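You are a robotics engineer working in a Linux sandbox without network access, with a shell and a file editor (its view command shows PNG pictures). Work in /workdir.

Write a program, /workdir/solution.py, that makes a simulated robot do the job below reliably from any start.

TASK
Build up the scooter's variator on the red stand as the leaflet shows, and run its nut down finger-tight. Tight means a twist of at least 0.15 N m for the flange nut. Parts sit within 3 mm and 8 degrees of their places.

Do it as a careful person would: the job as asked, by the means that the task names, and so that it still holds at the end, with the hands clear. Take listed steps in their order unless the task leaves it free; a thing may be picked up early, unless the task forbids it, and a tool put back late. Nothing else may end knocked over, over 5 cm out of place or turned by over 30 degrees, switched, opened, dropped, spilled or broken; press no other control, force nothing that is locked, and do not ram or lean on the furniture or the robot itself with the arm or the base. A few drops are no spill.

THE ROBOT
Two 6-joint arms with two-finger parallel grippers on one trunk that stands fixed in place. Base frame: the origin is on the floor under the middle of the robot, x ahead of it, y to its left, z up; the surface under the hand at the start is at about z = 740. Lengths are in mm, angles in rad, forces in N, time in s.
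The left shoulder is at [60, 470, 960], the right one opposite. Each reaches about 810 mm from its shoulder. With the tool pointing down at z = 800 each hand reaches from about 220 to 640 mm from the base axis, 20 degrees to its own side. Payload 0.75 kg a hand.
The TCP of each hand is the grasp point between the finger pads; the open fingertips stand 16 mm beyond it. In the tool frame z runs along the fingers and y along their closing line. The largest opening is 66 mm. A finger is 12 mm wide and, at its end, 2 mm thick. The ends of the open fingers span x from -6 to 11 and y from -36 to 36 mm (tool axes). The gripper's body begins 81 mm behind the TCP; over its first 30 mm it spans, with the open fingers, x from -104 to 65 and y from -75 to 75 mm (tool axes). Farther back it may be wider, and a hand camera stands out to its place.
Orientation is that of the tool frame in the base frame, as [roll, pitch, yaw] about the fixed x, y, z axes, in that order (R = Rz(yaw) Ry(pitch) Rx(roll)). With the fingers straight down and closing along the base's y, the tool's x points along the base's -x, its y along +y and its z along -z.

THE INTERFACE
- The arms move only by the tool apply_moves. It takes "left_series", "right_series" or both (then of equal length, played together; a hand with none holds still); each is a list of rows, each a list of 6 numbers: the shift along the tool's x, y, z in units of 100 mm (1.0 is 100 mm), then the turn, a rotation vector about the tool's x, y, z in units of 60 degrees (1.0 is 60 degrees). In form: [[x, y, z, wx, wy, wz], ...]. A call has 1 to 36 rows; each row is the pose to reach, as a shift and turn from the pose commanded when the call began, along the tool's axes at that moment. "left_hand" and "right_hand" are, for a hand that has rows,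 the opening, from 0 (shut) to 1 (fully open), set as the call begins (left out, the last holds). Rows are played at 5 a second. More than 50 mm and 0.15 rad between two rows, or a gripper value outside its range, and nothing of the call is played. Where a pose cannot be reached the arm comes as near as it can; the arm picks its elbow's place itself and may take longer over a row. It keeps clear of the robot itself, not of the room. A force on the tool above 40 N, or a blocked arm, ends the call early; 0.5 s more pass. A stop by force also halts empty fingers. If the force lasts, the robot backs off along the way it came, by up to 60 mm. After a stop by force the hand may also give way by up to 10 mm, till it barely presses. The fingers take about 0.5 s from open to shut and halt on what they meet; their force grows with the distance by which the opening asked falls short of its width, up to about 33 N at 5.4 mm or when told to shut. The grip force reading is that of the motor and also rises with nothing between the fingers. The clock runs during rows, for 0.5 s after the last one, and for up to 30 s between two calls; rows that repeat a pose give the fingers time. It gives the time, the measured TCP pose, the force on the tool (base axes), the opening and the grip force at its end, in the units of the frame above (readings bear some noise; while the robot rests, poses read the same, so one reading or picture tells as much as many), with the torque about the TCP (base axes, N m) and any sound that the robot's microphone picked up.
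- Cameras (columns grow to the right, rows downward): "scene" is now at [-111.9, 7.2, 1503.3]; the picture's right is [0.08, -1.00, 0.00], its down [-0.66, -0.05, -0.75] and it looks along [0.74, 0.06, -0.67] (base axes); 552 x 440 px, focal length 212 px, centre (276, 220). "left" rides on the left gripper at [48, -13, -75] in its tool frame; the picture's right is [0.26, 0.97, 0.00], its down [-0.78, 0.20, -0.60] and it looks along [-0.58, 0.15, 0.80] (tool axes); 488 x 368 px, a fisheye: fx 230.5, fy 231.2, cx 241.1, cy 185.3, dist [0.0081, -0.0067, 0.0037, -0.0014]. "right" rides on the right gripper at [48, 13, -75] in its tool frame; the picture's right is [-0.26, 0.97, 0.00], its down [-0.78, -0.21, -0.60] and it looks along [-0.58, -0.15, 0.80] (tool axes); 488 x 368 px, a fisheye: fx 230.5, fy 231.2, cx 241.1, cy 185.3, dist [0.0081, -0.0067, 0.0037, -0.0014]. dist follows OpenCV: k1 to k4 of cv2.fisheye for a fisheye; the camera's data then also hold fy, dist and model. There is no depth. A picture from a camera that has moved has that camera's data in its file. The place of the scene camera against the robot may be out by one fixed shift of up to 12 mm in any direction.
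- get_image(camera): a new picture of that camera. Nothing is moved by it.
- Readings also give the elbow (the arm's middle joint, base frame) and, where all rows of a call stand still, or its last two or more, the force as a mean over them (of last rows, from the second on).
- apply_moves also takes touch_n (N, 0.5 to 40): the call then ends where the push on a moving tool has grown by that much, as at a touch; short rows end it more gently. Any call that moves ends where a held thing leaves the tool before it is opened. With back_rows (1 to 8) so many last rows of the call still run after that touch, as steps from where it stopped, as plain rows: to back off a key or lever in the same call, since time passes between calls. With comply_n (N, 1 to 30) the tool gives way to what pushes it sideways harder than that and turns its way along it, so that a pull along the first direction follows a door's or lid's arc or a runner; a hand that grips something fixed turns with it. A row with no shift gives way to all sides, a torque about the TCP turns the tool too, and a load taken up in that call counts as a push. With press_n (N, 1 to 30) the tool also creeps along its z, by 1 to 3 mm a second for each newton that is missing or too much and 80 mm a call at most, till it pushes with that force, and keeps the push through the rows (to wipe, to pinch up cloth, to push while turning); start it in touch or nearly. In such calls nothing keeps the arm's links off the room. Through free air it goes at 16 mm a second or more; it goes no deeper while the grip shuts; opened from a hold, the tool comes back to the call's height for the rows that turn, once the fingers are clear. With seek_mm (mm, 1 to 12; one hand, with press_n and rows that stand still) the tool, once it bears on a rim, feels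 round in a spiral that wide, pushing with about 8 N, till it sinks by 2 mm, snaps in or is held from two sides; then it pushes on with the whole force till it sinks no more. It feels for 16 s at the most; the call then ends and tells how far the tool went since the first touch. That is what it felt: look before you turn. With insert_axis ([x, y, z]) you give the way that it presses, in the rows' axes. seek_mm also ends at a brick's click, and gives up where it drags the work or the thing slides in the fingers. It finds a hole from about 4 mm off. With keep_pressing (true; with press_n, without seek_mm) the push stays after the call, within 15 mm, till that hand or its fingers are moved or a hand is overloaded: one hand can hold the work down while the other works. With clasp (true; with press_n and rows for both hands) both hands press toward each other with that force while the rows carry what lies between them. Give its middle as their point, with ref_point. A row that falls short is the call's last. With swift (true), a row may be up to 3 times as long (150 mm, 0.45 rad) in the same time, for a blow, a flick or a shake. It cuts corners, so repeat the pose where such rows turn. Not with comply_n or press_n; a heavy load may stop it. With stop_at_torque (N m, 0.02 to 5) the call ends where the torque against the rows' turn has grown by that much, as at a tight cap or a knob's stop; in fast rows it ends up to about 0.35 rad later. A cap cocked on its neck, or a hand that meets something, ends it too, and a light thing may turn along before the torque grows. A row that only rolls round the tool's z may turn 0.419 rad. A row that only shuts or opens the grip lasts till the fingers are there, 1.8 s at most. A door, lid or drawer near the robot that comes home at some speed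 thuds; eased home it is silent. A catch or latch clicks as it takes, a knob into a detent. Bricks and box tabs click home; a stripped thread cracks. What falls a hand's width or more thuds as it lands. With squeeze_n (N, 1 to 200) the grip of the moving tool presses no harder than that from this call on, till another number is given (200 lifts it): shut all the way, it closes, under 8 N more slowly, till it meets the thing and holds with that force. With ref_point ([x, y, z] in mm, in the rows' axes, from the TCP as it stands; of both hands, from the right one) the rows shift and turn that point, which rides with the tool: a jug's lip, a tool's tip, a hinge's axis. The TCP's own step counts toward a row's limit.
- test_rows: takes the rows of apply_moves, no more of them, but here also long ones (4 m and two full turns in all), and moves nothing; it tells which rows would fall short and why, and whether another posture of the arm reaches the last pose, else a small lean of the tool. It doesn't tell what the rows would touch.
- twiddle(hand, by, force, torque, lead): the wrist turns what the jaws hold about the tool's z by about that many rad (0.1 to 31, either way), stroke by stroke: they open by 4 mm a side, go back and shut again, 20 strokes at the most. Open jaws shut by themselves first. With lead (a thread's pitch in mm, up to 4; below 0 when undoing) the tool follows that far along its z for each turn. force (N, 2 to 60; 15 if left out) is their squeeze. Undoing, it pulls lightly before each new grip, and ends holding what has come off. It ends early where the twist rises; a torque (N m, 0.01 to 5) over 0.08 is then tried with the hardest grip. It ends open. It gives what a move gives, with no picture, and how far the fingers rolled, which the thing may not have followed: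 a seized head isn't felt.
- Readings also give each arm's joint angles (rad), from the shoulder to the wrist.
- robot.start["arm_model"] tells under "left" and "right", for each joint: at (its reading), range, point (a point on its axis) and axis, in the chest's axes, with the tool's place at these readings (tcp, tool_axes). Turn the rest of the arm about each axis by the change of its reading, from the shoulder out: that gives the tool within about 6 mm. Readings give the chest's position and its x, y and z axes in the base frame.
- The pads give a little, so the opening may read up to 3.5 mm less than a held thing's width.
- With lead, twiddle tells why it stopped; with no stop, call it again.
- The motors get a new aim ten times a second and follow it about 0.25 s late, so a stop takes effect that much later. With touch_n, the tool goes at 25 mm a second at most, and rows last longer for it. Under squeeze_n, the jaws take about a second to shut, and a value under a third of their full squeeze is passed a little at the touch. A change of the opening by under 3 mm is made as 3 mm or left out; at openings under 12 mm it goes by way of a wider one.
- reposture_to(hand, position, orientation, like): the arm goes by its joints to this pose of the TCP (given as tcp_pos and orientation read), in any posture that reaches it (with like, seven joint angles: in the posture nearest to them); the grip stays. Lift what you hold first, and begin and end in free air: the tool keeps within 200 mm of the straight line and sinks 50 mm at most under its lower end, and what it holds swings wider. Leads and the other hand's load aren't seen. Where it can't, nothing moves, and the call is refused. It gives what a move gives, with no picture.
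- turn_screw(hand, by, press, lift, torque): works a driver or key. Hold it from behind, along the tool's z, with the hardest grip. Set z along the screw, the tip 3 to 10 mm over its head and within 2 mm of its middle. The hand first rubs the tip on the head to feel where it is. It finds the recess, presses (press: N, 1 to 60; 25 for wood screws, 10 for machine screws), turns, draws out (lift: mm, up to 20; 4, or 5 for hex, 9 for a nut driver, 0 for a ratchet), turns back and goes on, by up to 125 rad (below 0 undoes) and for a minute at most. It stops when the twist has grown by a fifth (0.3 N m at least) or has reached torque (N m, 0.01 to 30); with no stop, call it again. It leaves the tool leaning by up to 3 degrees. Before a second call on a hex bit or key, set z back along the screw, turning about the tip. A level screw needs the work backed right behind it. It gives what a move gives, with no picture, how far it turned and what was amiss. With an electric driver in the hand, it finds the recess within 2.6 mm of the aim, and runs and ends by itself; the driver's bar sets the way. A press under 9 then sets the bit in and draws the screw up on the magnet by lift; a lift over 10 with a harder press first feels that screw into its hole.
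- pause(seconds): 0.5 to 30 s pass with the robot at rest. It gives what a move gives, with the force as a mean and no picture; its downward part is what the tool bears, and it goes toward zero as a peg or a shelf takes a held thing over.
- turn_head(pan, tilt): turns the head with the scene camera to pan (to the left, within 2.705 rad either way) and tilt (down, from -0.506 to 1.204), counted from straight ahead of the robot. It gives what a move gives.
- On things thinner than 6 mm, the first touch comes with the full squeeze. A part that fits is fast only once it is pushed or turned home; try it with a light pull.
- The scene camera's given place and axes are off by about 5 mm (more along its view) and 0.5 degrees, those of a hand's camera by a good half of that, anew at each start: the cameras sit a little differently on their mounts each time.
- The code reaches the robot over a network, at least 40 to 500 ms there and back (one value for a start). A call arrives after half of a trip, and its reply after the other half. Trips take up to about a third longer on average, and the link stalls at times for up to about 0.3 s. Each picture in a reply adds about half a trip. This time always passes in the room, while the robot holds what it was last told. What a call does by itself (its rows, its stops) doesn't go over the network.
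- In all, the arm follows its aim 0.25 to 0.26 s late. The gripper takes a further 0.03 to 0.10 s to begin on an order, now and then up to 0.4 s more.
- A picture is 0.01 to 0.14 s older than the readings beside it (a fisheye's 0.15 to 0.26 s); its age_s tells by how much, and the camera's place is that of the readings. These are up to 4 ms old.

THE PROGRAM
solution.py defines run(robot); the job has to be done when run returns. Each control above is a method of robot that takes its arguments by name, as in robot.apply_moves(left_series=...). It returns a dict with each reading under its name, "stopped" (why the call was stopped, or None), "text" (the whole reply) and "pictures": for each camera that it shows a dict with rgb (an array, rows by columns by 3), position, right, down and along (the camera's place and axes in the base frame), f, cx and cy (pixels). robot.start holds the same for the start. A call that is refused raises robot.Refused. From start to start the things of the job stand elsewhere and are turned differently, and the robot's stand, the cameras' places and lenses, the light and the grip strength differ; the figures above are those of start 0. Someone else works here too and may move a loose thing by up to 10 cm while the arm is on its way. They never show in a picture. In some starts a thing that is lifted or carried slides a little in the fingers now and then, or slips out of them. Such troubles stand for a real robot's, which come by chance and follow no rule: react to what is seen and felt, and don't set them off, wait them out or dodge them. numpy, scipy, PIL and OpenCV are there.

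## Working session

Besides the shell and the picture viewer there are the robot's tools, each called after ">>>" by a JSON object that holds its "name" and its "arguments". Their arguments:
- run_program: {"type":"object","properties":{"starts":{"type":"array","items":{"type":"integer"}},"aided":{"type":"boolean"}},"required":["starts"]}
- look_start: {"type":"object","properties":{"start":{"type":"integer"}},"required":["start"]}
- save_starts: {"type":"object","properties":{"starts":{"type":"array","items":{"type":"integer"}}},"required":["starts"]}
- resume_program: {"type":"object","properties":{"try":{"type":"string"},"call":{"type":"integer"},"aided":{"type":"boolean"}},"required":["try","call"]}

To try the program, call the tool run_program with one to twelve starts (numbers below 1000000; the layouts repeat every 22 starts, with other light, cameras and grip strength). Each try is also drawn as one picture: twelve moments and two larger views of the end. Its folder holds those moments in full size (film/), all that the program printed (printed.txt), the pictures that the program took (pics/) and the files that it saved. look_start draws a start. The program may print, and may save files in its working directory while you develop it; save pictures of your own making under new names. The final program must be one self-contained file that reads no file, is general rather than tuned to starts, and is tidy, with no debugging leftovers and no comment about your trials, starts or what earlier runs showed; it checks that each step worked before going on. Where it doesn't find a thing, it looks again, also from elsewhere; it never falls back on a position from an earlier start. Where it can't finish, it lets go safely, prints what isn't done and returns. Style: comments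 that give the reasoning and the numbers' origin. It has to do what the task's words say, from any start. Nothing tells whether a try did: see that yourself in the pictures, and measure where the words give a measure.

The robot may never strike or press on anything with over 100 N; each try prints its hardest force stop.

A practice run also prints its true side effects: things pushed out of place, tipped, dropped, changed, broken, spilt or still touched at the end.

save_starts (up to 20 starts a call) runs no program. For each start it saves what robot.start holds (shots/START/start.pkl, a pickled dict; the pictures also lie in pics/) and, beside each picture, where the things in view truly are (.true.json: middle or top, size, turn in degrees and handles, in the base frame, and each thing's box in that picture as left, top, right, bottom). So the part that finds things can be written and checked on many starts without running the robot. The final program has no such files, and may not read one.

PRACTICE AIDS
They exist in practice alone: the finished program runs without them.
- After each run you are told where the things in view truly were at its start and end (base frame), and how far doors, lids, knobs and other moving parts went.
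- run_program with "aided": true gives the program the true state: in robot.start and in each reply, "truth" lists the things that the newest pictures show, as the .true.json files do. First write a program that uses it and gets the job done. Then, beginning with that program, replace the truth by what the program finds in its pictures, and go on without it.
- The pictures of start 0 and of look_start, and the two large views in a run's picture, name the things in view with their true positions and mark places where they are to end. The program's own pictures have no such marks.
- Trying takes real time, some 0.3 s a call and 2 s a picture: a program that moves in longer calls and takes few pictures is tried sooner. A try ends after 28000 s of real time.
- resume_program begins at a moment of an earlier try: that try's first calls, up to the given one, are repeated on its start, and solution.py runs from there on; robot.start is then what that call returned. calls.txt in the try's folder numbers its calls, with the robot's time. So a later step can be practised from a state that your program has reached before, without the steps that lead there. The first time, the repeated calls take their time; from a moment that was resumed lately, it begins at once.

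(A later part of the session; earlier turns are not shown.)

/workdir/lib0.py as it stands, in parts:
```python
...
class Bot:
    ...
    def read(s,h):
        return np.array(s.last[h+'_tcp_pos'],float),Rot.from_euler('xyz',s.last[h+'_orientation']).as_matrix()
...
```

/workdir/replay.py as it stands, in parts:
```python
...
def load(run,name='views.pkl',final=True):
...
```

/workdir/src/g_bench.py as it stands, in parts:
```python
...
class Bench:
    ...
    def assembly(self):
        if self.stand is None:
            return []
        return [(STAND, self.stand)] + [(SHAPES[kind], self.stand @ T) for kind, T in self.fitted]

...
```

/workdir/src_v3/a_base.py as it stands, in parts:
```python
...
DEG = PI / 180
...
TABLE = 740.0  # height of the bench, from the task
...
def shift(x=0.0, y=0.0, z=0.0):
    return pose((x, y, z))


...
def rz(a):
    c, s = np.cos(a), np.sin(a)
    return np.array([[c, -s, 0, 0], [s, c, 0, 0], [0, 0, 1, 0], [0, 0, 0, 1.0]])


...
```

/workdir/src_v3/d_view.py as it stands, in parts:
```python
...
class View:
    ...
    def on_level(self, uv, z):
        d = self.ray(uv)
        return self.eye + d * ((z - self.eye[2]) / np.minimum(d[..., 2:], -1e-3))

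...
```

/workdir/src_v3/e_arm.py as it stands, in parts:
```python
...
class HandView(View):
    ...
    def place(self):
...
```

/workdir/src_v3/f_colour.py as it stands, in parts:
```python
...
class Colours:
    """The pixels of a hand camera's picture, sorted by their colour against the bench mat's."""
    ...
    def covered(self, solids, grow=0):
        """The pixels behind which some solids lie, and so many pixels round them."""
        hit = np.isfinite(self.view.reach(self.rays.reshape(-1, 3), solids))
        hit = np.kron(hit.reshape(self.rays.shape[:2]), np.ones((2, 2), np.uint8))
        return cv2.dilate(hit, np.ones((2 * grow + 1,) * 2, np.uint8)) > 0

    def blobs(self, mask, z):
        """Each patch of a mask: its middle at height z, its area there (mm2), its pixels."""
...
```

```bash
cd /workdir; cat src/d_view.py src/f_colour.py
```

```text
# ---------------------------------------------------------------- pictures

class View:
    """A picture, its camera's pose T, and the solids (shape, pose) known to stand in the way."""

    def __init__(self, picture, T, screens=()):
        self.rgb = np.asarray(picture["rgb"], np.float32)
        self.f = np.array([picture["f"], picture.get("fy", picture["f"])])
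        self.c = np.array([picture["cx"], picture["cy"]])
        self.dist = picture.get("dist")
        self.T, self.screens = T, list(screens)
        self.grains = {}

    @property
    def eye(self):
        return self.T[:3, 3]

    def bend(self, angle):
        k, a2 = self.dist, angle * angle
        return 1 + a2 * (k[0] + a2 * (k[1] + a2 * (k[2] + a2 * k[3])))

    def pixel(self, points):
        c = (np.asarray(points, float) - self.eye) @ self.T[:3, :3]
        if self.dist is None:
            return c[..., :2] / c[..., 2:] * self.f + self.c
        r = np.hypot(c[..., 0], c[..., 1]) + 1e-9
        angle = np.arctan2(r, c[..., 2])
        return c[..., :2] * (angle * self.bend(angle) / r)[..., None] * self.f + self.c

    def ray(self, uv):
        m = (np.asarray(uv, float) - self.c) / self.f
        r = np.linalg.norm(m, axis=-1, keepdims=True) + 1e-9
        angle = np.arctan(r) if self.dist is None else r / self.bend(r / self.bend(r))
        return np.concatenate([m * np.sin(angle) / r, np.cos(angle)], -1) @ self.T[:3, :3].T

    def on_level(self, uv, z):
        d = self.ray(uv)
        return self.eye + d * ((z - self.eye[2]) / np.minimum(d[..., 2:], -1e-3))

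    def inside(self, uv, margin=4):
        """In the frame, and within the fisheye's lit circle (1.08 rad from its axis)."""
        size = np.array(self.rgb.shape[1::-1])
        ok = ((uv >= margin) & (uv <= size - 1 - margin)).all(-1)
        if self.dist is not None:
            ok &= np.linalg.norm(uv - self.c, axis=-1) < 1.08 * self.f[0] - margin
        return ok

    def reach(self, rays, solids):
        near = np.full(len(rays), np.inf)
        for shape, T in solids:
            d = T[:3, 3] - self.eye
            close = np.flatnonzero(d @ d - np.maximum(rays @ d, 0) ** 2 < shape.radius ** 2)
            if len(close):
                hits = shape.reach(carry(inv(T), self.eye), rays[close] @ T[:3, :3])
                near[close] = np.minimum(near[close], hits)
        return near

    def sees(self, points, solids=()):
        d = points - self.eye
        length = np.linalg.norm(d, axis=1)
        near = self.reach(d / length[:, None], self.screens + list(solids))
        return (near > length - 0.7) & self.inside(self.pixel(points))

    def edges(self, shape, T):
        """The edge points of a posed shape that show, and their directions, in its own frame."""
        points, tangents = shape.edges(carry(inv(T), self.eye))
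        world = carry(T, points)
        keep = np.flatnonzero(self.sees(world, [(shape, T)]))
        # An edge within 2.5 px of something in front of it would be mixed up with that outline.
        uv, normal = self.across(world[keep], tangents[keep] @ T[:3, :3].T)
        length = np.linalg.norm(world[keep] - self.eye, axis=1)
        free = np.ones(len(keep), bool)
        for side in (-2.5, 2.5):
            free &= self.reach(self.ray(uv + side * normal), self.screens) > length - 2
        return points[keep[free]], tangents[keep[free]]

    def across(self, points, tangents):
        """Pixels of edge points and the unit vectors across the edges there."""
        uv = self.pixel(points)
        along = unit(self.pixel(points + 0.1 * tangents) - uv)
        return uv, np.c_[along[:, 1], -along[:, 0]]

    def steps(self, uv, normal, span):
        """Offsets across each edge, and the colour step per pixel at each offset."""
        offsets = np.arange(-span - 1, span + 1.01, 0.5)
        grid = uv[:, None] + offsets[None, :, None] * normal[:, None]
        along = (normal[:, ::-1] * [1, -1])[:, None]
        colour = sum(sample(self.rgb, grid + k * along) for k in (-0.8, 0, 0.8)) / 3
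        step = np.linalg.norm(colour[:, 2:] - colour[:, :-2], axis=-1)
        return offsets[1:-1], step

    def grain(self, blur):
        """The direction of the edges near each pixel, as cosine and sine of twice its angle."""
        if blur not in self.grains:
            soft = cv2.GaussianBlur(self.rgb, (0, 0), 0.7)
            gx, gy = (cv2.Sobel(soft, -1, *d, scale=1 / 8) for d in ((1, 0), (0, 1)))
            xx, yy, xy = (gx * gx).sum(2), (gy * gy).sum(2), (gx * gy).sum(2)
            # Steps well over 5 grey levels a pixel all count alike.
            field = np.dstack([xx - yy, 2 * xy]) / (xx + yy + 5 ** 2)[..., None]
            self.grains[blur] = cv2.GaussianBlur(field, (0, 0), blur)
        return self.grains[blur]

    def find_edges(self, uv, normal, span):
        """Offset of the likeliest colour step across each edge, and how clear it is (0 to 1)."""
        offsets, step = self.steps(uv, normal, span)
        a, b, c = step[:, :-2], step[:, 1:-1], step[:, 2:]
        liking = np.sqrt(b) * np.exp(-1.2 * (offsets[1:-1] / span) ** 2) * ((b >= a) & (b > c))
        pick = np.arange(len(uv)), liking.argmax(1)
        a, b, c = a[pick], b[pick], c[pick]
        found = offsets[1:-1][pick[1]] + 0.25 * (a - c) / np.minimum(a - 2 * b + c, -1e-6)
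        # The grain alone gives steps of up to about 4 grey levels.
        return found, np.clip((b - 4) / 12, 0, 1) * (liking[pick] > 0)


def sample(image, uv):
    uv = np.asarray(uv, np.float32)
    if uv.size == 0:
        return np.zeros(uv.shape[:-1] + image.shape[2:], np.float32)
    grid = uv.reshape(len(uv), -1, 2)
    out = cv2.remap(image, grid, None, cv2.INTER_CUBIC, borderMode=cv2.BORDER_REPLICATE)
    return out.reshape(uv.shape[:-1] + image.shape[2:])


def spread(mm, degrees, T=np.eye(4)):
    """Information matrix of a pose known to so many mm and degrees along the axes of T."""
    sigma = np.r_[np.broadcast_to(mm, 3), np.broadcast_to(degrees, 3) * DEG]
    axes = np.kron(np.eye(2), T[:3, :3])
    return axes @ np.diag(sigma ** -2.0) @ axes.T


class Fit:
    """A fitted pose T, the information that the pictures gave on it, and how well they agree."""

    def __init__(self, T, information, agree, count):
        self.T, self.information, self.agree, self.count = T, information, agree, count


def fit_edges(views, shape, T, prior, spans=(6, 4, 3, 2, 2), expected=None):
    """Pull a shape's edges onto the colour steps near them, held back by a prior on its pose."""
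    expected = T if expected is None else expected
    for i, span in enumerate(spans):
        if i % 2 == 0:
            shown = [view.edges(shape, T) for view in views]
        rows, offsets, clear = [], [], []
        for view, (points, tangents) in zip(views, shown):
            world = carry(T, points)
            uv, normal = view.across(world, tangents @ T[:3, :3].T)
            offset, weight = view.find_edges(uv, normal, span)
            push = np.stack([((view.pixel(world + 0.1 * e) - uv) * normal).sum(1) / 0.1
                             for e in np.eye(3)], 1)
            rows.append(np.c_[push, np.cross(world - T[:3, 3], push)])
            offsets.append(offset)
            clear.append(weight)
        J, offset, clear = map(np.concatenate, (rows, offsets, clear))
        d, scale = np.zeros(6), 0.2 * span + 0.1
        for _ in range(4):
            # Neighbouring edge points err alike, so each counts as good to 0.7 px only.
            weight = clear / (1 + ((offset - J @ d) / scale) ** 2) ** 2 / 0.7 ** 2
            information = J.T @ (J * weight[:, None])
            d = np.linalg.solve(information + prior, J.T @ (weight * offset) + prior @ gap(expected, T))
        T = nudge(T, d)
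    agree = (clear * (np.abs(offset - J @ d) < 0.8)).sum() / max(len(offset), 1)
    return Fit(T, information, agree, len(offset))


def likeness(view, shape, poses, blur):
    """How well the shape's edges run along the picture's at each of some neighbouring poses."""
    poses = np.array(poses)
    middle = poses[len(poses) // 2]
    points, tangents = view.edges(shape, middle)
    if len(points) < 8:
        return np.zeros(len(poses))
    keep = np.unique(np.linspace(0, len(points) - 1, 220).astype(int))
    points, tangents = points[keep], tangents[keep]
    normal = view.across(carry(middle, points), tangents @ middle[:3, :3].T)[1]
    doubled = np.c_[normal[:, 0] ** 2 - normal[:, 1] ** 2, 2 * normal[:, 0] * normal[:, 1]]
    uv = view.pixel(np.einsum("kij,nj->kni", poses[:, :3, :3], points) + poses[:, None, :3, 3])
    field = cv2.remap(view.grain(blur), uv.astype(np.float32), None, cv2.INTER_LINEAR)
    return (field * doubled).sum((1, 2)) / len(points)


def sweep(view, shape, T, angle, step=2.5):
    """The best pose among those that turn T about the eye by up to angle, in steps of pixels."""
    n = int(np.ceil(angle * view.f[0] / step))
    towards = unit(T[:3, 3] - view.eye)
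    a = unit(np.cross(towards, view.T[:3, 0]))
    grid = np.mgrid[-n:n + 1, -n:n + 1].reshape(2, -1).T * step / view.f[0]
    turns = Rotation.from_rotvec(grid @ np.array([a, np.cross(towards, a)])).as_matrix()
    poses = np.tile(np.eye(4), (len(grid), 1, 1))
    poses[:, :3, :3] = turns @ T[:3, :3]
    poses[:, :3, 3] = turns @ (T[:3, 3] - view.eye) + view.eye
    score = likeness(view, shape, poses, 0.6 * step)
    return poses[score.argmax()], score.max()


# ---------------------------------------------------------------- colours

class Colours:
    """The pixels of a hand camera's picture, sorted by their colour against the bench mat's."""

    def __init__(self, view):
        soft = cv2.GaussianBlur(view.rgb, (0, 0), 0.7)
        logs = np.log(soft + 8)
        red, blue, light = logs[..., 0] - logs[..., 1], logs[..., 2] - logs[..., 1], soft[..., 1]
        rows, columns = np.indices(light.shape)
        uv = np.dstack([columns, rows])
        self.rays = view.ray(uv[::2, ::2])
        self.view = view
        self.open = view.inside(uv, 2) & ~self.covered(view.screens, 2)
        # The mat is the only large blue thing; ratios to it cancel the camera's colour cast.
        bluish = self.open & (blue - red > 0.2) & (light > 60)
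        if bluish.sum() > 3000 or view.arm.mat is None:
            view.arm.mat = [np.median(c[bluish]) for c in (red, blue, light)]
        red, blue, light = red - view.arm.mat[0], blue - view.arm.mat[1], light / view.arm.mat[2]
        self.light = light
        # Measured (red, blue) against the mat: wood (0.38, -0.4), rollers and brass (0.45, -0.8
        # to -1.4; in a glare 0.25, -0.5), slides (-0.3, -0.7), the stand's foot (1.2, -0.1) and
        # steel (0.2, -0.07).
        self.mat = self.open & (red < 0.1) & (blue > -0.15) & (light > 0.35)
        self.wood = self.open & (red > 0.29) & (red < 0.62) & (blue < -0.27) & (blue > -0.66)
        self.masks = {
            "yellow": (red > 0.15) & (blue < np.minimum(-0.08 - 1.5 * red, -0.45)) & (light > 0.2),
            "green": (red < 0.1) & (blue < -0.22) & (red + blue < -0.42),
            "grey": (red > 0.1) & (red < 0.31) & (blue > -0.22) & (blue < 0.1),
            "red": (red > 0.75) & (blue > -0.4) & (light > 0.15)}
        for mask in self.masks.values():
            mask &= self.open

    def among(self, solids):
        """This picture, for fitting a part that these solids may partly hide."""
        colours = copy.copy(self)
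        colours.view = copy.copy(self.view)
        colours.view.screens = self.view.screens + solids
        return colours

    def covered(self, solids, grow=0):
        """The pixels behind which some solids lie, and so many pixels round them."""
        hit = np.isfinite(self.view.reach(self.rays.reshape(-1, 3), solids))
        hit = np.kron(hit.reshape(self.rays.shape[:2]), np.ones((2, 2), np.uint8))
        return cv2.dilate(hit, np.ones((2 * grow + 1,) * 2, np.uint8)) > 0

    def blobs(self, mask, z):
        """Each patch of a mask: its middle at height z, its area there (mm2), its pixels."""
        count, labels, stats, centres = cv2.connectedComponentsWithStats(mask.astype(np.uint8))
        for i in range(1, count):
            if stats[i, cv2.CC_STAT_AREA] >= 12:
                p = self.view.on_level(centres[i], z)
                scale = norm(p - self.view.eye) / self.view.f[0]
                yield p, stats[i, cv2.CC_STAT_AREA] * scale ** 2, labels == i
```

```bash
cd /workdir; cat > t41.py <<'E'
exec(open('replay.py').read())
import os
for r in sorted(os.listdir('runs')):
    if r[:3] in('023','024','025','021') and os.path.exists(f'runs/{r}/views.pkl'):
        arms,V=load(r)
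        if not V[0].truth: continue
        L=[t for v in V[:12] for t in (v.truth or []) if 'leaf' in t['name']][0]
        st=[t for t in V[12].truth if 'pulley' in t['name']][0]
        b=Bench(); b.stand=shift(*st['centre'][:2],TABLE)@rz(st['yaw']*DEG)
        for v in V[:18]:
            v.arm.offset=V[19 if V[19].arm is v.arm else [w.index for w in V[19:] if w.arm is v.arm][0]].arm.offset
        edge=[]
        for v in V[:18]:
            colours=Colours(v.place())
            paper = colours.masks["grey"] & (colours.light > 1.0) & ~colours.covered(b.assembly(), 3)
            for _, area, pixels in colours.blobs(ndimage.binary_opening(paper, iterations=2), TABLE):
                x, y, _ = colours.view.on_level(np.argwhere(pixels)[:, ::-1], TABLE).T
                for strip in range(-450, 450, 10):
                    near = x[(np.abs(y - strip) < 5) & (x > 560) & (x < 850)]
                    if area > 20000 and len(near) > 5:
                        edge.append((near.min(), strip))
        edge=np.array(edge)
        best=max(((np.sum(np.abs(d[:,None]-d)<4,1).max(),a) for a in np.radians(np.arange(-12,12.1,0.5)) for d in [edge@[np.cos(a),np.sin(a)]]))
        a=best[1]; d=edge@[np.cos(a),np.sin(a)]; front=d[np.sum(np.abs(d[:,None]-d)<4,1).argmax()]
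        inl=np.abs(d-front)<4; front=np.median(d[inl]); along=edge@[-np.sin(a),np.cos(a)]
        ta=(L['yaw']+90)*DEG; c=np.array(L['centre'][:2])
        print(r,len(edge),best[0],'yaw %.1f true %.1f'%(a/DEG,ta/DEG),'front %.1f true %.1f'%(front,c@[np.cos(ta),np.sin(ta)]-96.5),'ends',np.percentile(along[inl],[0,100]).round(),np.percentile(along[d<front+40],[1,99]).round(),'true',(c@[-np.sin(ta),np.cos(ta)]+np.array([-210,210])).round(), 'before',np.sum(d<front-6))
E
python3 t41.py
```

```text
021_start67 557 385 yaw -3.0 true -3.0 front 688.6 true 681.1 ends [-84. 387.] [-107.  418.] true [-49. 371.] before 0
021_start81 567 420 yaw 2.5 true 2.0 front 725.4 true 719.3 ends [-162.  289.] [-173.  310.] true [-144.  276.] before 0
023_start101 581 393 yaw -6.5 true -7.0 front 674.2 true 672.8 ends [  7. 450.] [  4. 483.] true [ 15. 435.] before 0
023_start90 484 355 yaw -1.5 true -1.0 front 706.7 true 700.2 ends [-362.   79.] [-381.   99.] true [-355.   65.] before 0
024_start111 558 402 yaw -3.0 true -3.0 front 688.5 true 681.1 ends [-64. 387.] [-74. 411.] true [-49. 371.] before 0
024_start118 521 404 yaw 2.0 true 2.0 front 765.3 true 755.8 ends [-257.  193.] [-270.  203.] true [-244.  176.] before 0
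024_start123 591 403 yaw -7.0 true -7.0 front 675.9 true 672.8 ends [ 13. 456.] [ -3. 491.] true [ 15. 435.] before 0
025_start114 628 385 yaw 4.0 true 4.0 front 719.9 true 715.2 ends [-241.  210.] [-262.  228.] true [-228.  192.] before 0
025_start122 538 327 yaw -5.0 true -6.0 front 716.5 true 709.0 ends [-158.  284.] [-176.  306.] true [-143.  277.] before 0
025_start127 511 363 yaw -4.0 true -3.0 front 719.1 true 716.1 ends [-140.  291.] [-154.  313.] true [-142.  278.] before 0
025_start128 625 357 yaw -2.0 true -2.0 front 716.2 true 714.8 ends [-105.  345.] [-124.  367.] true [-89. 331.] before 0
```

```bash
cd /workdir; cat src/b_shape.py src/c_models.py; cat devhook.py; cat edit.py build.py brief.py
```

```text
# ---------------------------------------------------------------- solid models

class Shape:
    """A union of convex blocks and of tubes round z, with points along the edges that show."""

    def __init__(self, spacing):
        self.spacing = spacing
        self.blocks, self.tubes, self.outlines, self.far_rims = [], [], [], []
        self.corners = np.zeros((0, 3))
        self.points, self.tangents = np.zeros((0, 3)), np.zeros((0, 3))

    @property
    def radius(self):
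        return np.linalg.norm(self.corners, axis=1).max()

    def block(self, corners, T=np.eye(4)):
        corners = carry(T, corners)
        self.blocks.append(np.unique(ConvexHull(corners).equations.round(6), axis=0))
        self.corners = np.r_[self.corners, corners]

    def box(self, xs, ys, zs, T=np.eye(4)):
        self.block(list(itertools.product(xs, ys, zs)), T)

    def tube(self, r_in, r_out, z0, z1, outline=None):
        """outline: the stretch of z over which the tube's side shows against what is behind."""
        self.tubes.append((r_in, r_out, z0, z1))
        self.corners = np.r_[self.corners, ring(r_out, z0, 16), ring(r_out, z1, 16)]
        if outline:
            self.outlines.append((r_out, *outline))

    def line(self, *path, T=np.eye(4)):
        path = carry(T, path)
        for a, b in zip(path[:-1], path[1:]):
            n = max(1, round(norm(b - a) / self.spacing))
            self.points = np.r_[self.points, a + np.outer((np.arange(n) + 0.5) / n, b - a)]
            self.tangents = np.r_[self.tangents, np.tile(unit(b - a), (n, 1))]

    def circle(self, r, z, far_only=False):
        """far_only: a soft edge that shows only as the outline of the end that faces away."""
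        points = ring(r, z, max(8, round(2 * PI * r / self.spacing)))
        tangents = unit(np.cross(UP, points))
        if far_only:
            self.far_rims.append((z, points, tangents))
        else:
            self.points, self.tangents = np.r_[self.points, points], np.r_[self.tangents, tangents]

    def distance(self, points):
        """A lower bound on each point's distance from the solid; negative inside it."""
        near = np.full(len(points), np.inf)
        for planes in self.blocks:
            near = np.minimum(near, (planes[:, :3] @ points.T + planes[:, 3:]).max(0))
        r, z = np.hypot(points[:, 0], points[:, 1]), points[:, 2]
        for r_in, r_out, z0, z1 in self.tubes:
            bore = r_in - r if r_in else -r_out - r
            near = np.minimum(near, np.max([bore, r - r_out, z0 - z, z - z1], 0))
        return near

    def reach(self, eye, rays):
        """How far each ray from eye runs before it meets the solid (inf for a miss)."""
        near = np.full(len(rays), np.inf)
        for planes in self.blocks:
            slope = planes[:, :3] @ rays.T + 1e-12
            t = -(planes[:, :3] @ eye + planes[:, 3])[:, None] / slope
            enter = np.where(slope < 0, t, 0).max(0)
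            leave = np.where(slope > 0, t, np.inf).min(0)
            near = np.where(enter < leave, np.minimum(near, enter), near)
        a = rays[:, 0] ** 2 + rays[:, 1] ** 2 + 1e-12
        mid = -(rays[:, :2] @ eye[:2]) / a
        miss = eye[0] ** 2 + eye[1] ** 2 - a * mid ** 2
        for r_in, r_out, z0, z1 in self.tubes:
            t0, t1 = (z0 - eye[2]) / (rays[:, 2] + 1e-12), (z1 - eye[2]) / (rays[:, 2] + 1e-12)
            outer = np.sqrt(np.maximum(r_out ** 2 - miss, 0) / a)
            inner = np.sqrt(np.maximum(r_in ** 2 - miss, 0) / a)
            enter = np.maximum(np.minimum(t0, t1), mid - outer)
            leave = np.minimum(np.maximum(t0, t1), mid + outer)
            enter = np.where(np.abs(enter - mid) < inner, mid + inner, enter)
            near = np.where((enter < leave) & (enter > 0), np.minimum(near, enter), near)
        return near

    def edges(self, eye):
        """Edge points and their directions, with the tubes' outlines as seen from eye."""
        points, tangents = [self.points], [self.tangents]
        for z, rim, along in self.far_rims:
            if (eye[2] - z) * z < 0:
                points.append(rim)
                tangents.append(along)
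        for r, z0, z1 in self.outlines:
            if norm(eye[:2]) > 1.3 * r:
                zs = np.linspace(z0, z1, max(2, round((z1 - z0) / self.spacing)))
                for side in (-1, 1):
                    a = heading(eye) + side * np.arccos(r / norm(eye[:2]))
                    points.append(np.array([r * np.cos(a), r * np.sin(a), 0]) + np.outer(zs, UP))
                    tangents.append(np.tile(UP, (len(zs), 1)))
        return np.concatenate(points), np.concatenate(tangents)


def ring(r, z, n):
    a = np.arange(n) * 2 * PI / n
    return np.c_[r * np.cos(a), r * np.sin(a), np.full(n, z)]


# All sizes below were measured from the hand cameras' pictures of the things themselves.

STUD_TOP, RIM, WALLS = 83.0, 62.0, 38.1  # heights of the stud and the channels, the rim's radius
TIPS = np.array([(-1.2, 0, 15.7), (8.5, 0, 15.7)])  # the ends of a fingertip (tool frame)
CHANNELS = [rz((30 + 60 * k) * DEG) for k in range(6)]
RIBS = [rz(120 * k * DEG) for k in range(3)]


def add_pulley(s):
    """The parts of the stand that are round: rim, floor, hub and stud."""
    s.tube(58.5, 61.6, 24.2, 56.2, outline=(28, 54))
    s.tube(12.5, 61.6, 24.2, 31)
    s.tube(12.5, 17, 20, 40)
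    s.tube(0, 6, 12, STUD_TOP, outline=(42, 80))
    for r, z in (61.6, 56.2), (58.5, 56.2), (61.6, 24.2), (12.5, 40), (17, 40), (5.5, STUD_TOP):
        s.circle(r, z)
    return s


def add_marks(s):
    """The three ribs and the square foot: all else looks the same every 60 degrees."""
    for T in RIBS:
        s.box((48.6, 59), (-2.1, 2.1), (25, 57), T)
        for y in -2.1, 2.1:
            s.line((48.6, y, 32), (48.6, y, 57), (57, y, 57), T=T)
    s.box((-65, 65), (-65, 65), (2.6, 11.3))
    for k in range(4):
        s.line((65, -65, 11.3), (65, 65, 11.3), (65, 65, 2.6), (65, -65, 2.6), T=rz(k * PI / 2))
    return s


def stand_shape():
    """Origin on the bench under the stud, x through a rib and square to the red foot."""
    s = add_marks(add_pulley(Shape(3.0)))
    for T in CHANNELS:
        s.block([(x, y, z) for y in (-8.4, 8.4)
                 for x, z in ((39.6, 31), (57.1, 49.4), (57.1, 47.4))], T)
        s.box((19, 22.1), (-9, 9), (25, 38.1), T)
        for x, z in (19, 38.1), (22.1, 38.1), (39.6, 31), (57.1, 49.4):
            s.line((x, -8.2, z), (x, 8.2, z), T=T)
        for d in -1, 1:
            s.box((22, 57), (d * 9.65, d * 11.3), (25, 38.1), T)
            s.line((48.3, d * 8.4, 40.2), (57.1, d * 8.4, 49.4), T=T)
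            for y in 9.65, 11.3:
                s.line((24, d * y, 38.1), (52, d * y, 38.1), T=T)
    return s


def boss_shape():
    s = Shape(2.0)
    s.tube(6.2, 11, -19.4, 19.4, outline=(-17, 17))
    for z in -19.3, 19.3:
        s.circle(11, z)
        s.circle(6.2, z)
    return s


def roller_shape():
    s = Shape(1.5)
    s.tube(0, 10, -6.5, 6.5, outline=(-5.5, 5.5))
    s.tube(0, 9, -7.5, 7.5)
    for d in -1, 1:
        s.circle(8.9, d * 7.45)
        s.circle(3.2, d * 7.5)
        s.circle(10, d * 6.5, far_only=True)
    return s


def plate_shape():
    """Hub up, x through a notch; the six pads on it only serve as edges to see it by."""
    s = Shape(2.5)
    s.tube(7.2, 15, -6.5, 6.5, outline=(-1, 5))
    s.tube(7.2, 43.1, -6.5, -3.5)
    for r in 7.3, 15:
        s.circle(r, 6.5)
    a = np.linspace(7.8 * DEG, 112.2 * DEG, 41)
    arc = np.c_[56 * np.cos(a), 56 * np.sin(a), np.full(len(a), -3.5)]
    for T in RIBS:
        s.line(*arc, T=T)
        s.line((55.5, -7.6, -3.5), (43.1, -7.6, -3.5), (43.1, 7.6, -3.5), (55.5, 7.6, -3.5), T=T)
        sector = np.r_[arc[::5], [(20, 7.6, -3.5), (-3.4, 21.1, -3.5)]]
        s.block(np.r_[sector, sector - 3 * UP], T)
    for T in CHANNELS:
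        s.line(*[(x, y, -2.9) for x, y in ((21.4, 7.1), (52, 7.1), (52, -7.1), (21.4, -7.1),
                                           (21.4, 7.1))], T=T)
    return s


def slide_shape():
    """Cap up, the groove open towards +x."""
    s = Shape(1.5)
    s.box((-6, -2.2), (-2.8, 2.8), (-9.3, 9.5))
    for d in -1, 1:
        s.box((-6, 6), (d * 2.8, d * 10), (-1.8, 9.5))
        s.box((-6, 6), (d * 2.8, d * 7.15), (-9.3, -1.8))
        profile = [(2.8, 9.5), (10, 9.5), (10, -1.8), (7.15, -1.8), (7.15, -9.3), (2.8, -9.3)]
        for x in -6, 6:
            s.line(*[(x, d * y, z) for y, z in profile])
        for y, z in (10, 9.5), (10, -1.8), (7.15, -9.3):
            s.line((-6, d * y, z), (6, d * y, z))
        s.line(*[(x, d * 2.8, z) for x, z in ((-2.2, 9.5), (6, 9.5), (6, -9.3), (-2.2, -9.3))])
    for x, z in itertools.product((-6, -2.2), (-9.3, 9.5)):
        s.line((x, -2.8, z), (x, 2.8, z))
    return s


def nut_shape():
    """Flange down, x through a corner of the hexagon."""
    s = Shape(1.5)
    s.tube(6.1, 12.5, -6.5, -4)
    for r, z in (12.5, -4), (12.5, -6.5), (6.1, 6.5), (6.1, -6.5):
        s.circle(r, z)
    top, foot = ring(10.9, 6.5, 6), ring(10.9, -4, 6)
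    s.block(np.r_[top, foot])
    s.line(*top, top[0])
    s.line(*foot, foot[0])
    for a, b in zip(top, foot):
        s.line(a, b)
    return s


def finger_shape(width):
    """Both fingers in the tool's frame: what they hide, and the outlines that show."""
    s = Shape(2.0)
    for d in -1, 1:
        T = shift(y=d * width / 2) @ np.diag([1, d, 1, 1.0])
        s.block([(-1.2, 0, 15.7), (8.5, 0, 15.7), (-1.2, 2.6, 15.7), (8.5, 2.8, 15.7),
                 (-25.1, 6.6, -50.8), (-25.1, 25, -50.8), (19.1, 24.3, -35.3), (20, 5, -35.3),
                 (20, 7, -60)], T)
        s.block([(x, y, z) for y in (7, 26) for x, z in
                 ((19, -38), (26, -46), (27, -62), (-26, -52), (-32, -75), (20, -75))], T)
        s.line((-25, 6.68, -50.8), (-1.13, 0.04, 15.7), (8.44, 0.04, 15.7), T=T)
        s.line((8.44, 2.8, 15.7), (19, 24.2, -35.3), T=T)
    return s


STAND, ROUND, MARKS = stand_shape(), add_pulley(Shape(3.0)), add_marks(Shape(1.5))
MARKS.tubes = ROUND.tubes
SHAPES = {"boss": boss_shape(), "roller": roller_shape(), "plate": plate_shape(),
          "slide": slide_shape(), "nut": nut_shape()}
import pickle as _pk, os as _os
np.set_printoptions(suppress=True, linewidth=200, precision=1)
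_VIEWS=[]; _LAST={}
def dev_view(v):
    v.index=len(_VIEWS); _VIEWS.append(v); v.truth=_LAST.get('truth'); v.call=_LAST.get('n')
def dev_dump(job=None,name='views.pkl'):
    out=[]
    for v in _VIEWS:
        held=None
        if v.held: held=([k for k,s in SHAPES.items() if s is v.held[0]][0],v.held[1])
        out.append(dict(pic=v.picture,hand=v.arm.hand,read=v.read,width=v.width,held=held,T=v.T,tool=v.tool,marks=getattr(v,'marks',[]),offset=v.arm.offset,flange=v.arm.flange,mount=v.arm.mount,told=v.arm.told_mount,truth=v.truth,call=v.call))
    _pk.dump(out,open(name,'wb'))
def dev_mark(v,kind,T,label=''):
    if not hasattr(v,'marks'): v.marks=[]
    v.marks.append((kind,inv(v.T)@T,label))
def P6(T):
    return '[%.1f %.1f %.1f | z %.2f %.2f %.2f yaw %.1f]'%(*T[:3,3],*T[:3,2],heading(T[:,0])/DEG)
def D6(d):
    return '(%.1f %.1f %.1f | %.1f %.1f %.1f)'%(*d[:3],*(d[3:]/DEG))
class Counter:
    def __init__(s,r,n=0): s.__dict__.update(r=r,n=n)
    def __getattr__(s,k):
        a=getattr(s.r,k)
        if k in('start','Refused') or not callable(a): return a
        def f(*x,**y):
            s.__dict__['n']+=1
            r=a(*x,**y); _LAST.update(truth=r.get('truth'),n=s.n)
            return r
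        return f
def _shape_state(s): return s.__dict__
def dev_save(w,name,**extra):
    st=dict(n=w.robot.n,goal=w.goal,stay=w.stay,sweeps=w.sweeps,extra=extra,
      arms=[{k:v for k,v in a.__dict__.items() if k not in('robot','reply','held')} for a in w.arms],
      bench={k:v for k,v in w.bench.__dict__.items() if k not in('parts','fixtures')},
      parts=[dict(p.__dict__) for p in w.bench.parts],fixtures=[(s.__dict__,T) for s,T in w.bench.fixtures],
      sightings=[dict(s.__dict__,arm=s.arm.hand) for s in w.sightings])
    _pk.dump(st,open(name+'.ck','wb')); print('CHECKPOINT',name,'call',w.robot.n,'cpu %.0f'%__import__('time').process_time())
def _make(cls,d):
    o=cls.__new__(cls); o.__dict__.update(d); return o
def dev_load(cls,robot,path):
    st=_pk.load(open(path,'rb')); w=cls.__new__(cls); w.robot=robot=Counter(robot,st['n']); w.stay=st['stay']; w.sweeps=st.get('sweeps',1); w.carried=None
    w.arms=[_make(Arm,dict(d,robot=robot,held=None)) for d in st['arms']]
    for a in w.arms:
        if a.hand+'_tcp_pos' in robot.start: a.note(robot.start)
    w.bench=_make(Bench,st['bench']); w.bench.parts=[_make(Part,d) for d in st['parts']]; w.bench.fixtures=[(_make(Shape,d),T) for d,T in st['fixtures']]
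    w.sightings=[_make(Sighting,dict(d,arm=w.arms[HANDS.index(d['arm'])])) for d in st['sightings']]
    w.planner=Planner(w.bench,w.arms); w.goal=st.get("goal"); w.extra=st['extra']
    return w
def sub(path, old, new):
    path='/workdir/src/'+path+'.py'
    s=open(path).read()
    assert s.count(old)==1, (path, old, s.count(old))
    open(path,'w').write(s.replace(old,new))
def between(path, start, end, new):
    path='/workdir/src/'+path+'.py'
    s=open(path).read()
    assert s.count(start)==1, (path, start, s.count(start))
    i=s.index(start); j=s.index(end,i+1) if end else len(s)
    open(path,'w').write(s[:i]+new+s[j:])
import sys,glob,re
args=sys.argv[1:]; final='--final' in args
text=''.join(open(f).read() for f in sorted(glob.glob('/workdir/src/*.py')))
if final:
    text=''.join(l for l in text.splitlines(True) if not l.rstrip().endswith('#D'))
else:
    text+='\n\n'+open('/workdir/devhook.py').read()
    for f in args: text+='\n\n'+open(f).read()
open('/workdir/solution.py','w').write(text)
compile(text,'solution.py','exec')
import sys,re
# the lines of a run that tell of anything out of the ordinary
for run in sys.argv[1:]:
    L=open('/workdir/runs/%s/printed.txt'%run).read().splitlines(); print('=====',run,len(L))
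    plans=[]
    for i,l in enumerate(L):
        s=l.strip(); show=False
        if s.startswith('plan'):
            m=s.split(); plans.append(m[1][0]+m[3]+('R' if 'rough' in s else '')); continue
        if s.startswith('stand in'):
            m=s.split(); show=float(m[4])<0.68 and i>25 or (i>45 and max(abs(float(x.strip('()'))) for x in m[6:8])>4)
        elif s.startswith('pre-grasp'): m=s.split(); show=float(m[2])<0.4 or max(abs(float(x.strip('()'))) for x in m[3:6])>3.5
        elif s.startswith('hold'): m=s.split(); show=float(m[4])<0.3 or max(abs(float(x.strip('()'))) for x in m[7:10])>4.5 or max(abs(float(x.strip('()'))) for x in m[11:14])>8
        elif s.startswith('feel'): show=not s.startswith('feel (0, 0)')
        elif s.startswith('seat'): m=s.split(); show=float(m[2])<0.45 or max(abs(float(x.strip('()'))) for x in m[-7:-4])>2.5
        elif s.startswith('examine'): show=float(re.search(r"'(\d\.\d+)'",s).group(1))<0.4
        elif s.startswith('calibrated'): show=float(s.split('rms')[1].split()[0])>1.6
        elif s.startswith('drag behind'): show=max(abs(float(x)) for x in re.search(r'\[(.*?)\]',s).group(1).split())>11
        elif s.startswith('arrived'): show=max(abs(float(x.strip('()'))) for x in s.split()[1:4])>16
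        elif re.match(r'(at grasp|press|laid|down|coaxed|nut \d|stroke|CHECKPOINT|left fingers|right fingers|discover|marks|leaflet|plate \[|boss \[|\[\()',s): show=False
        elif 'torque grew' in s: show=False
        else: show=True
        if show: print(i,s[:170])
    print('plans',' '.join(plans))
```

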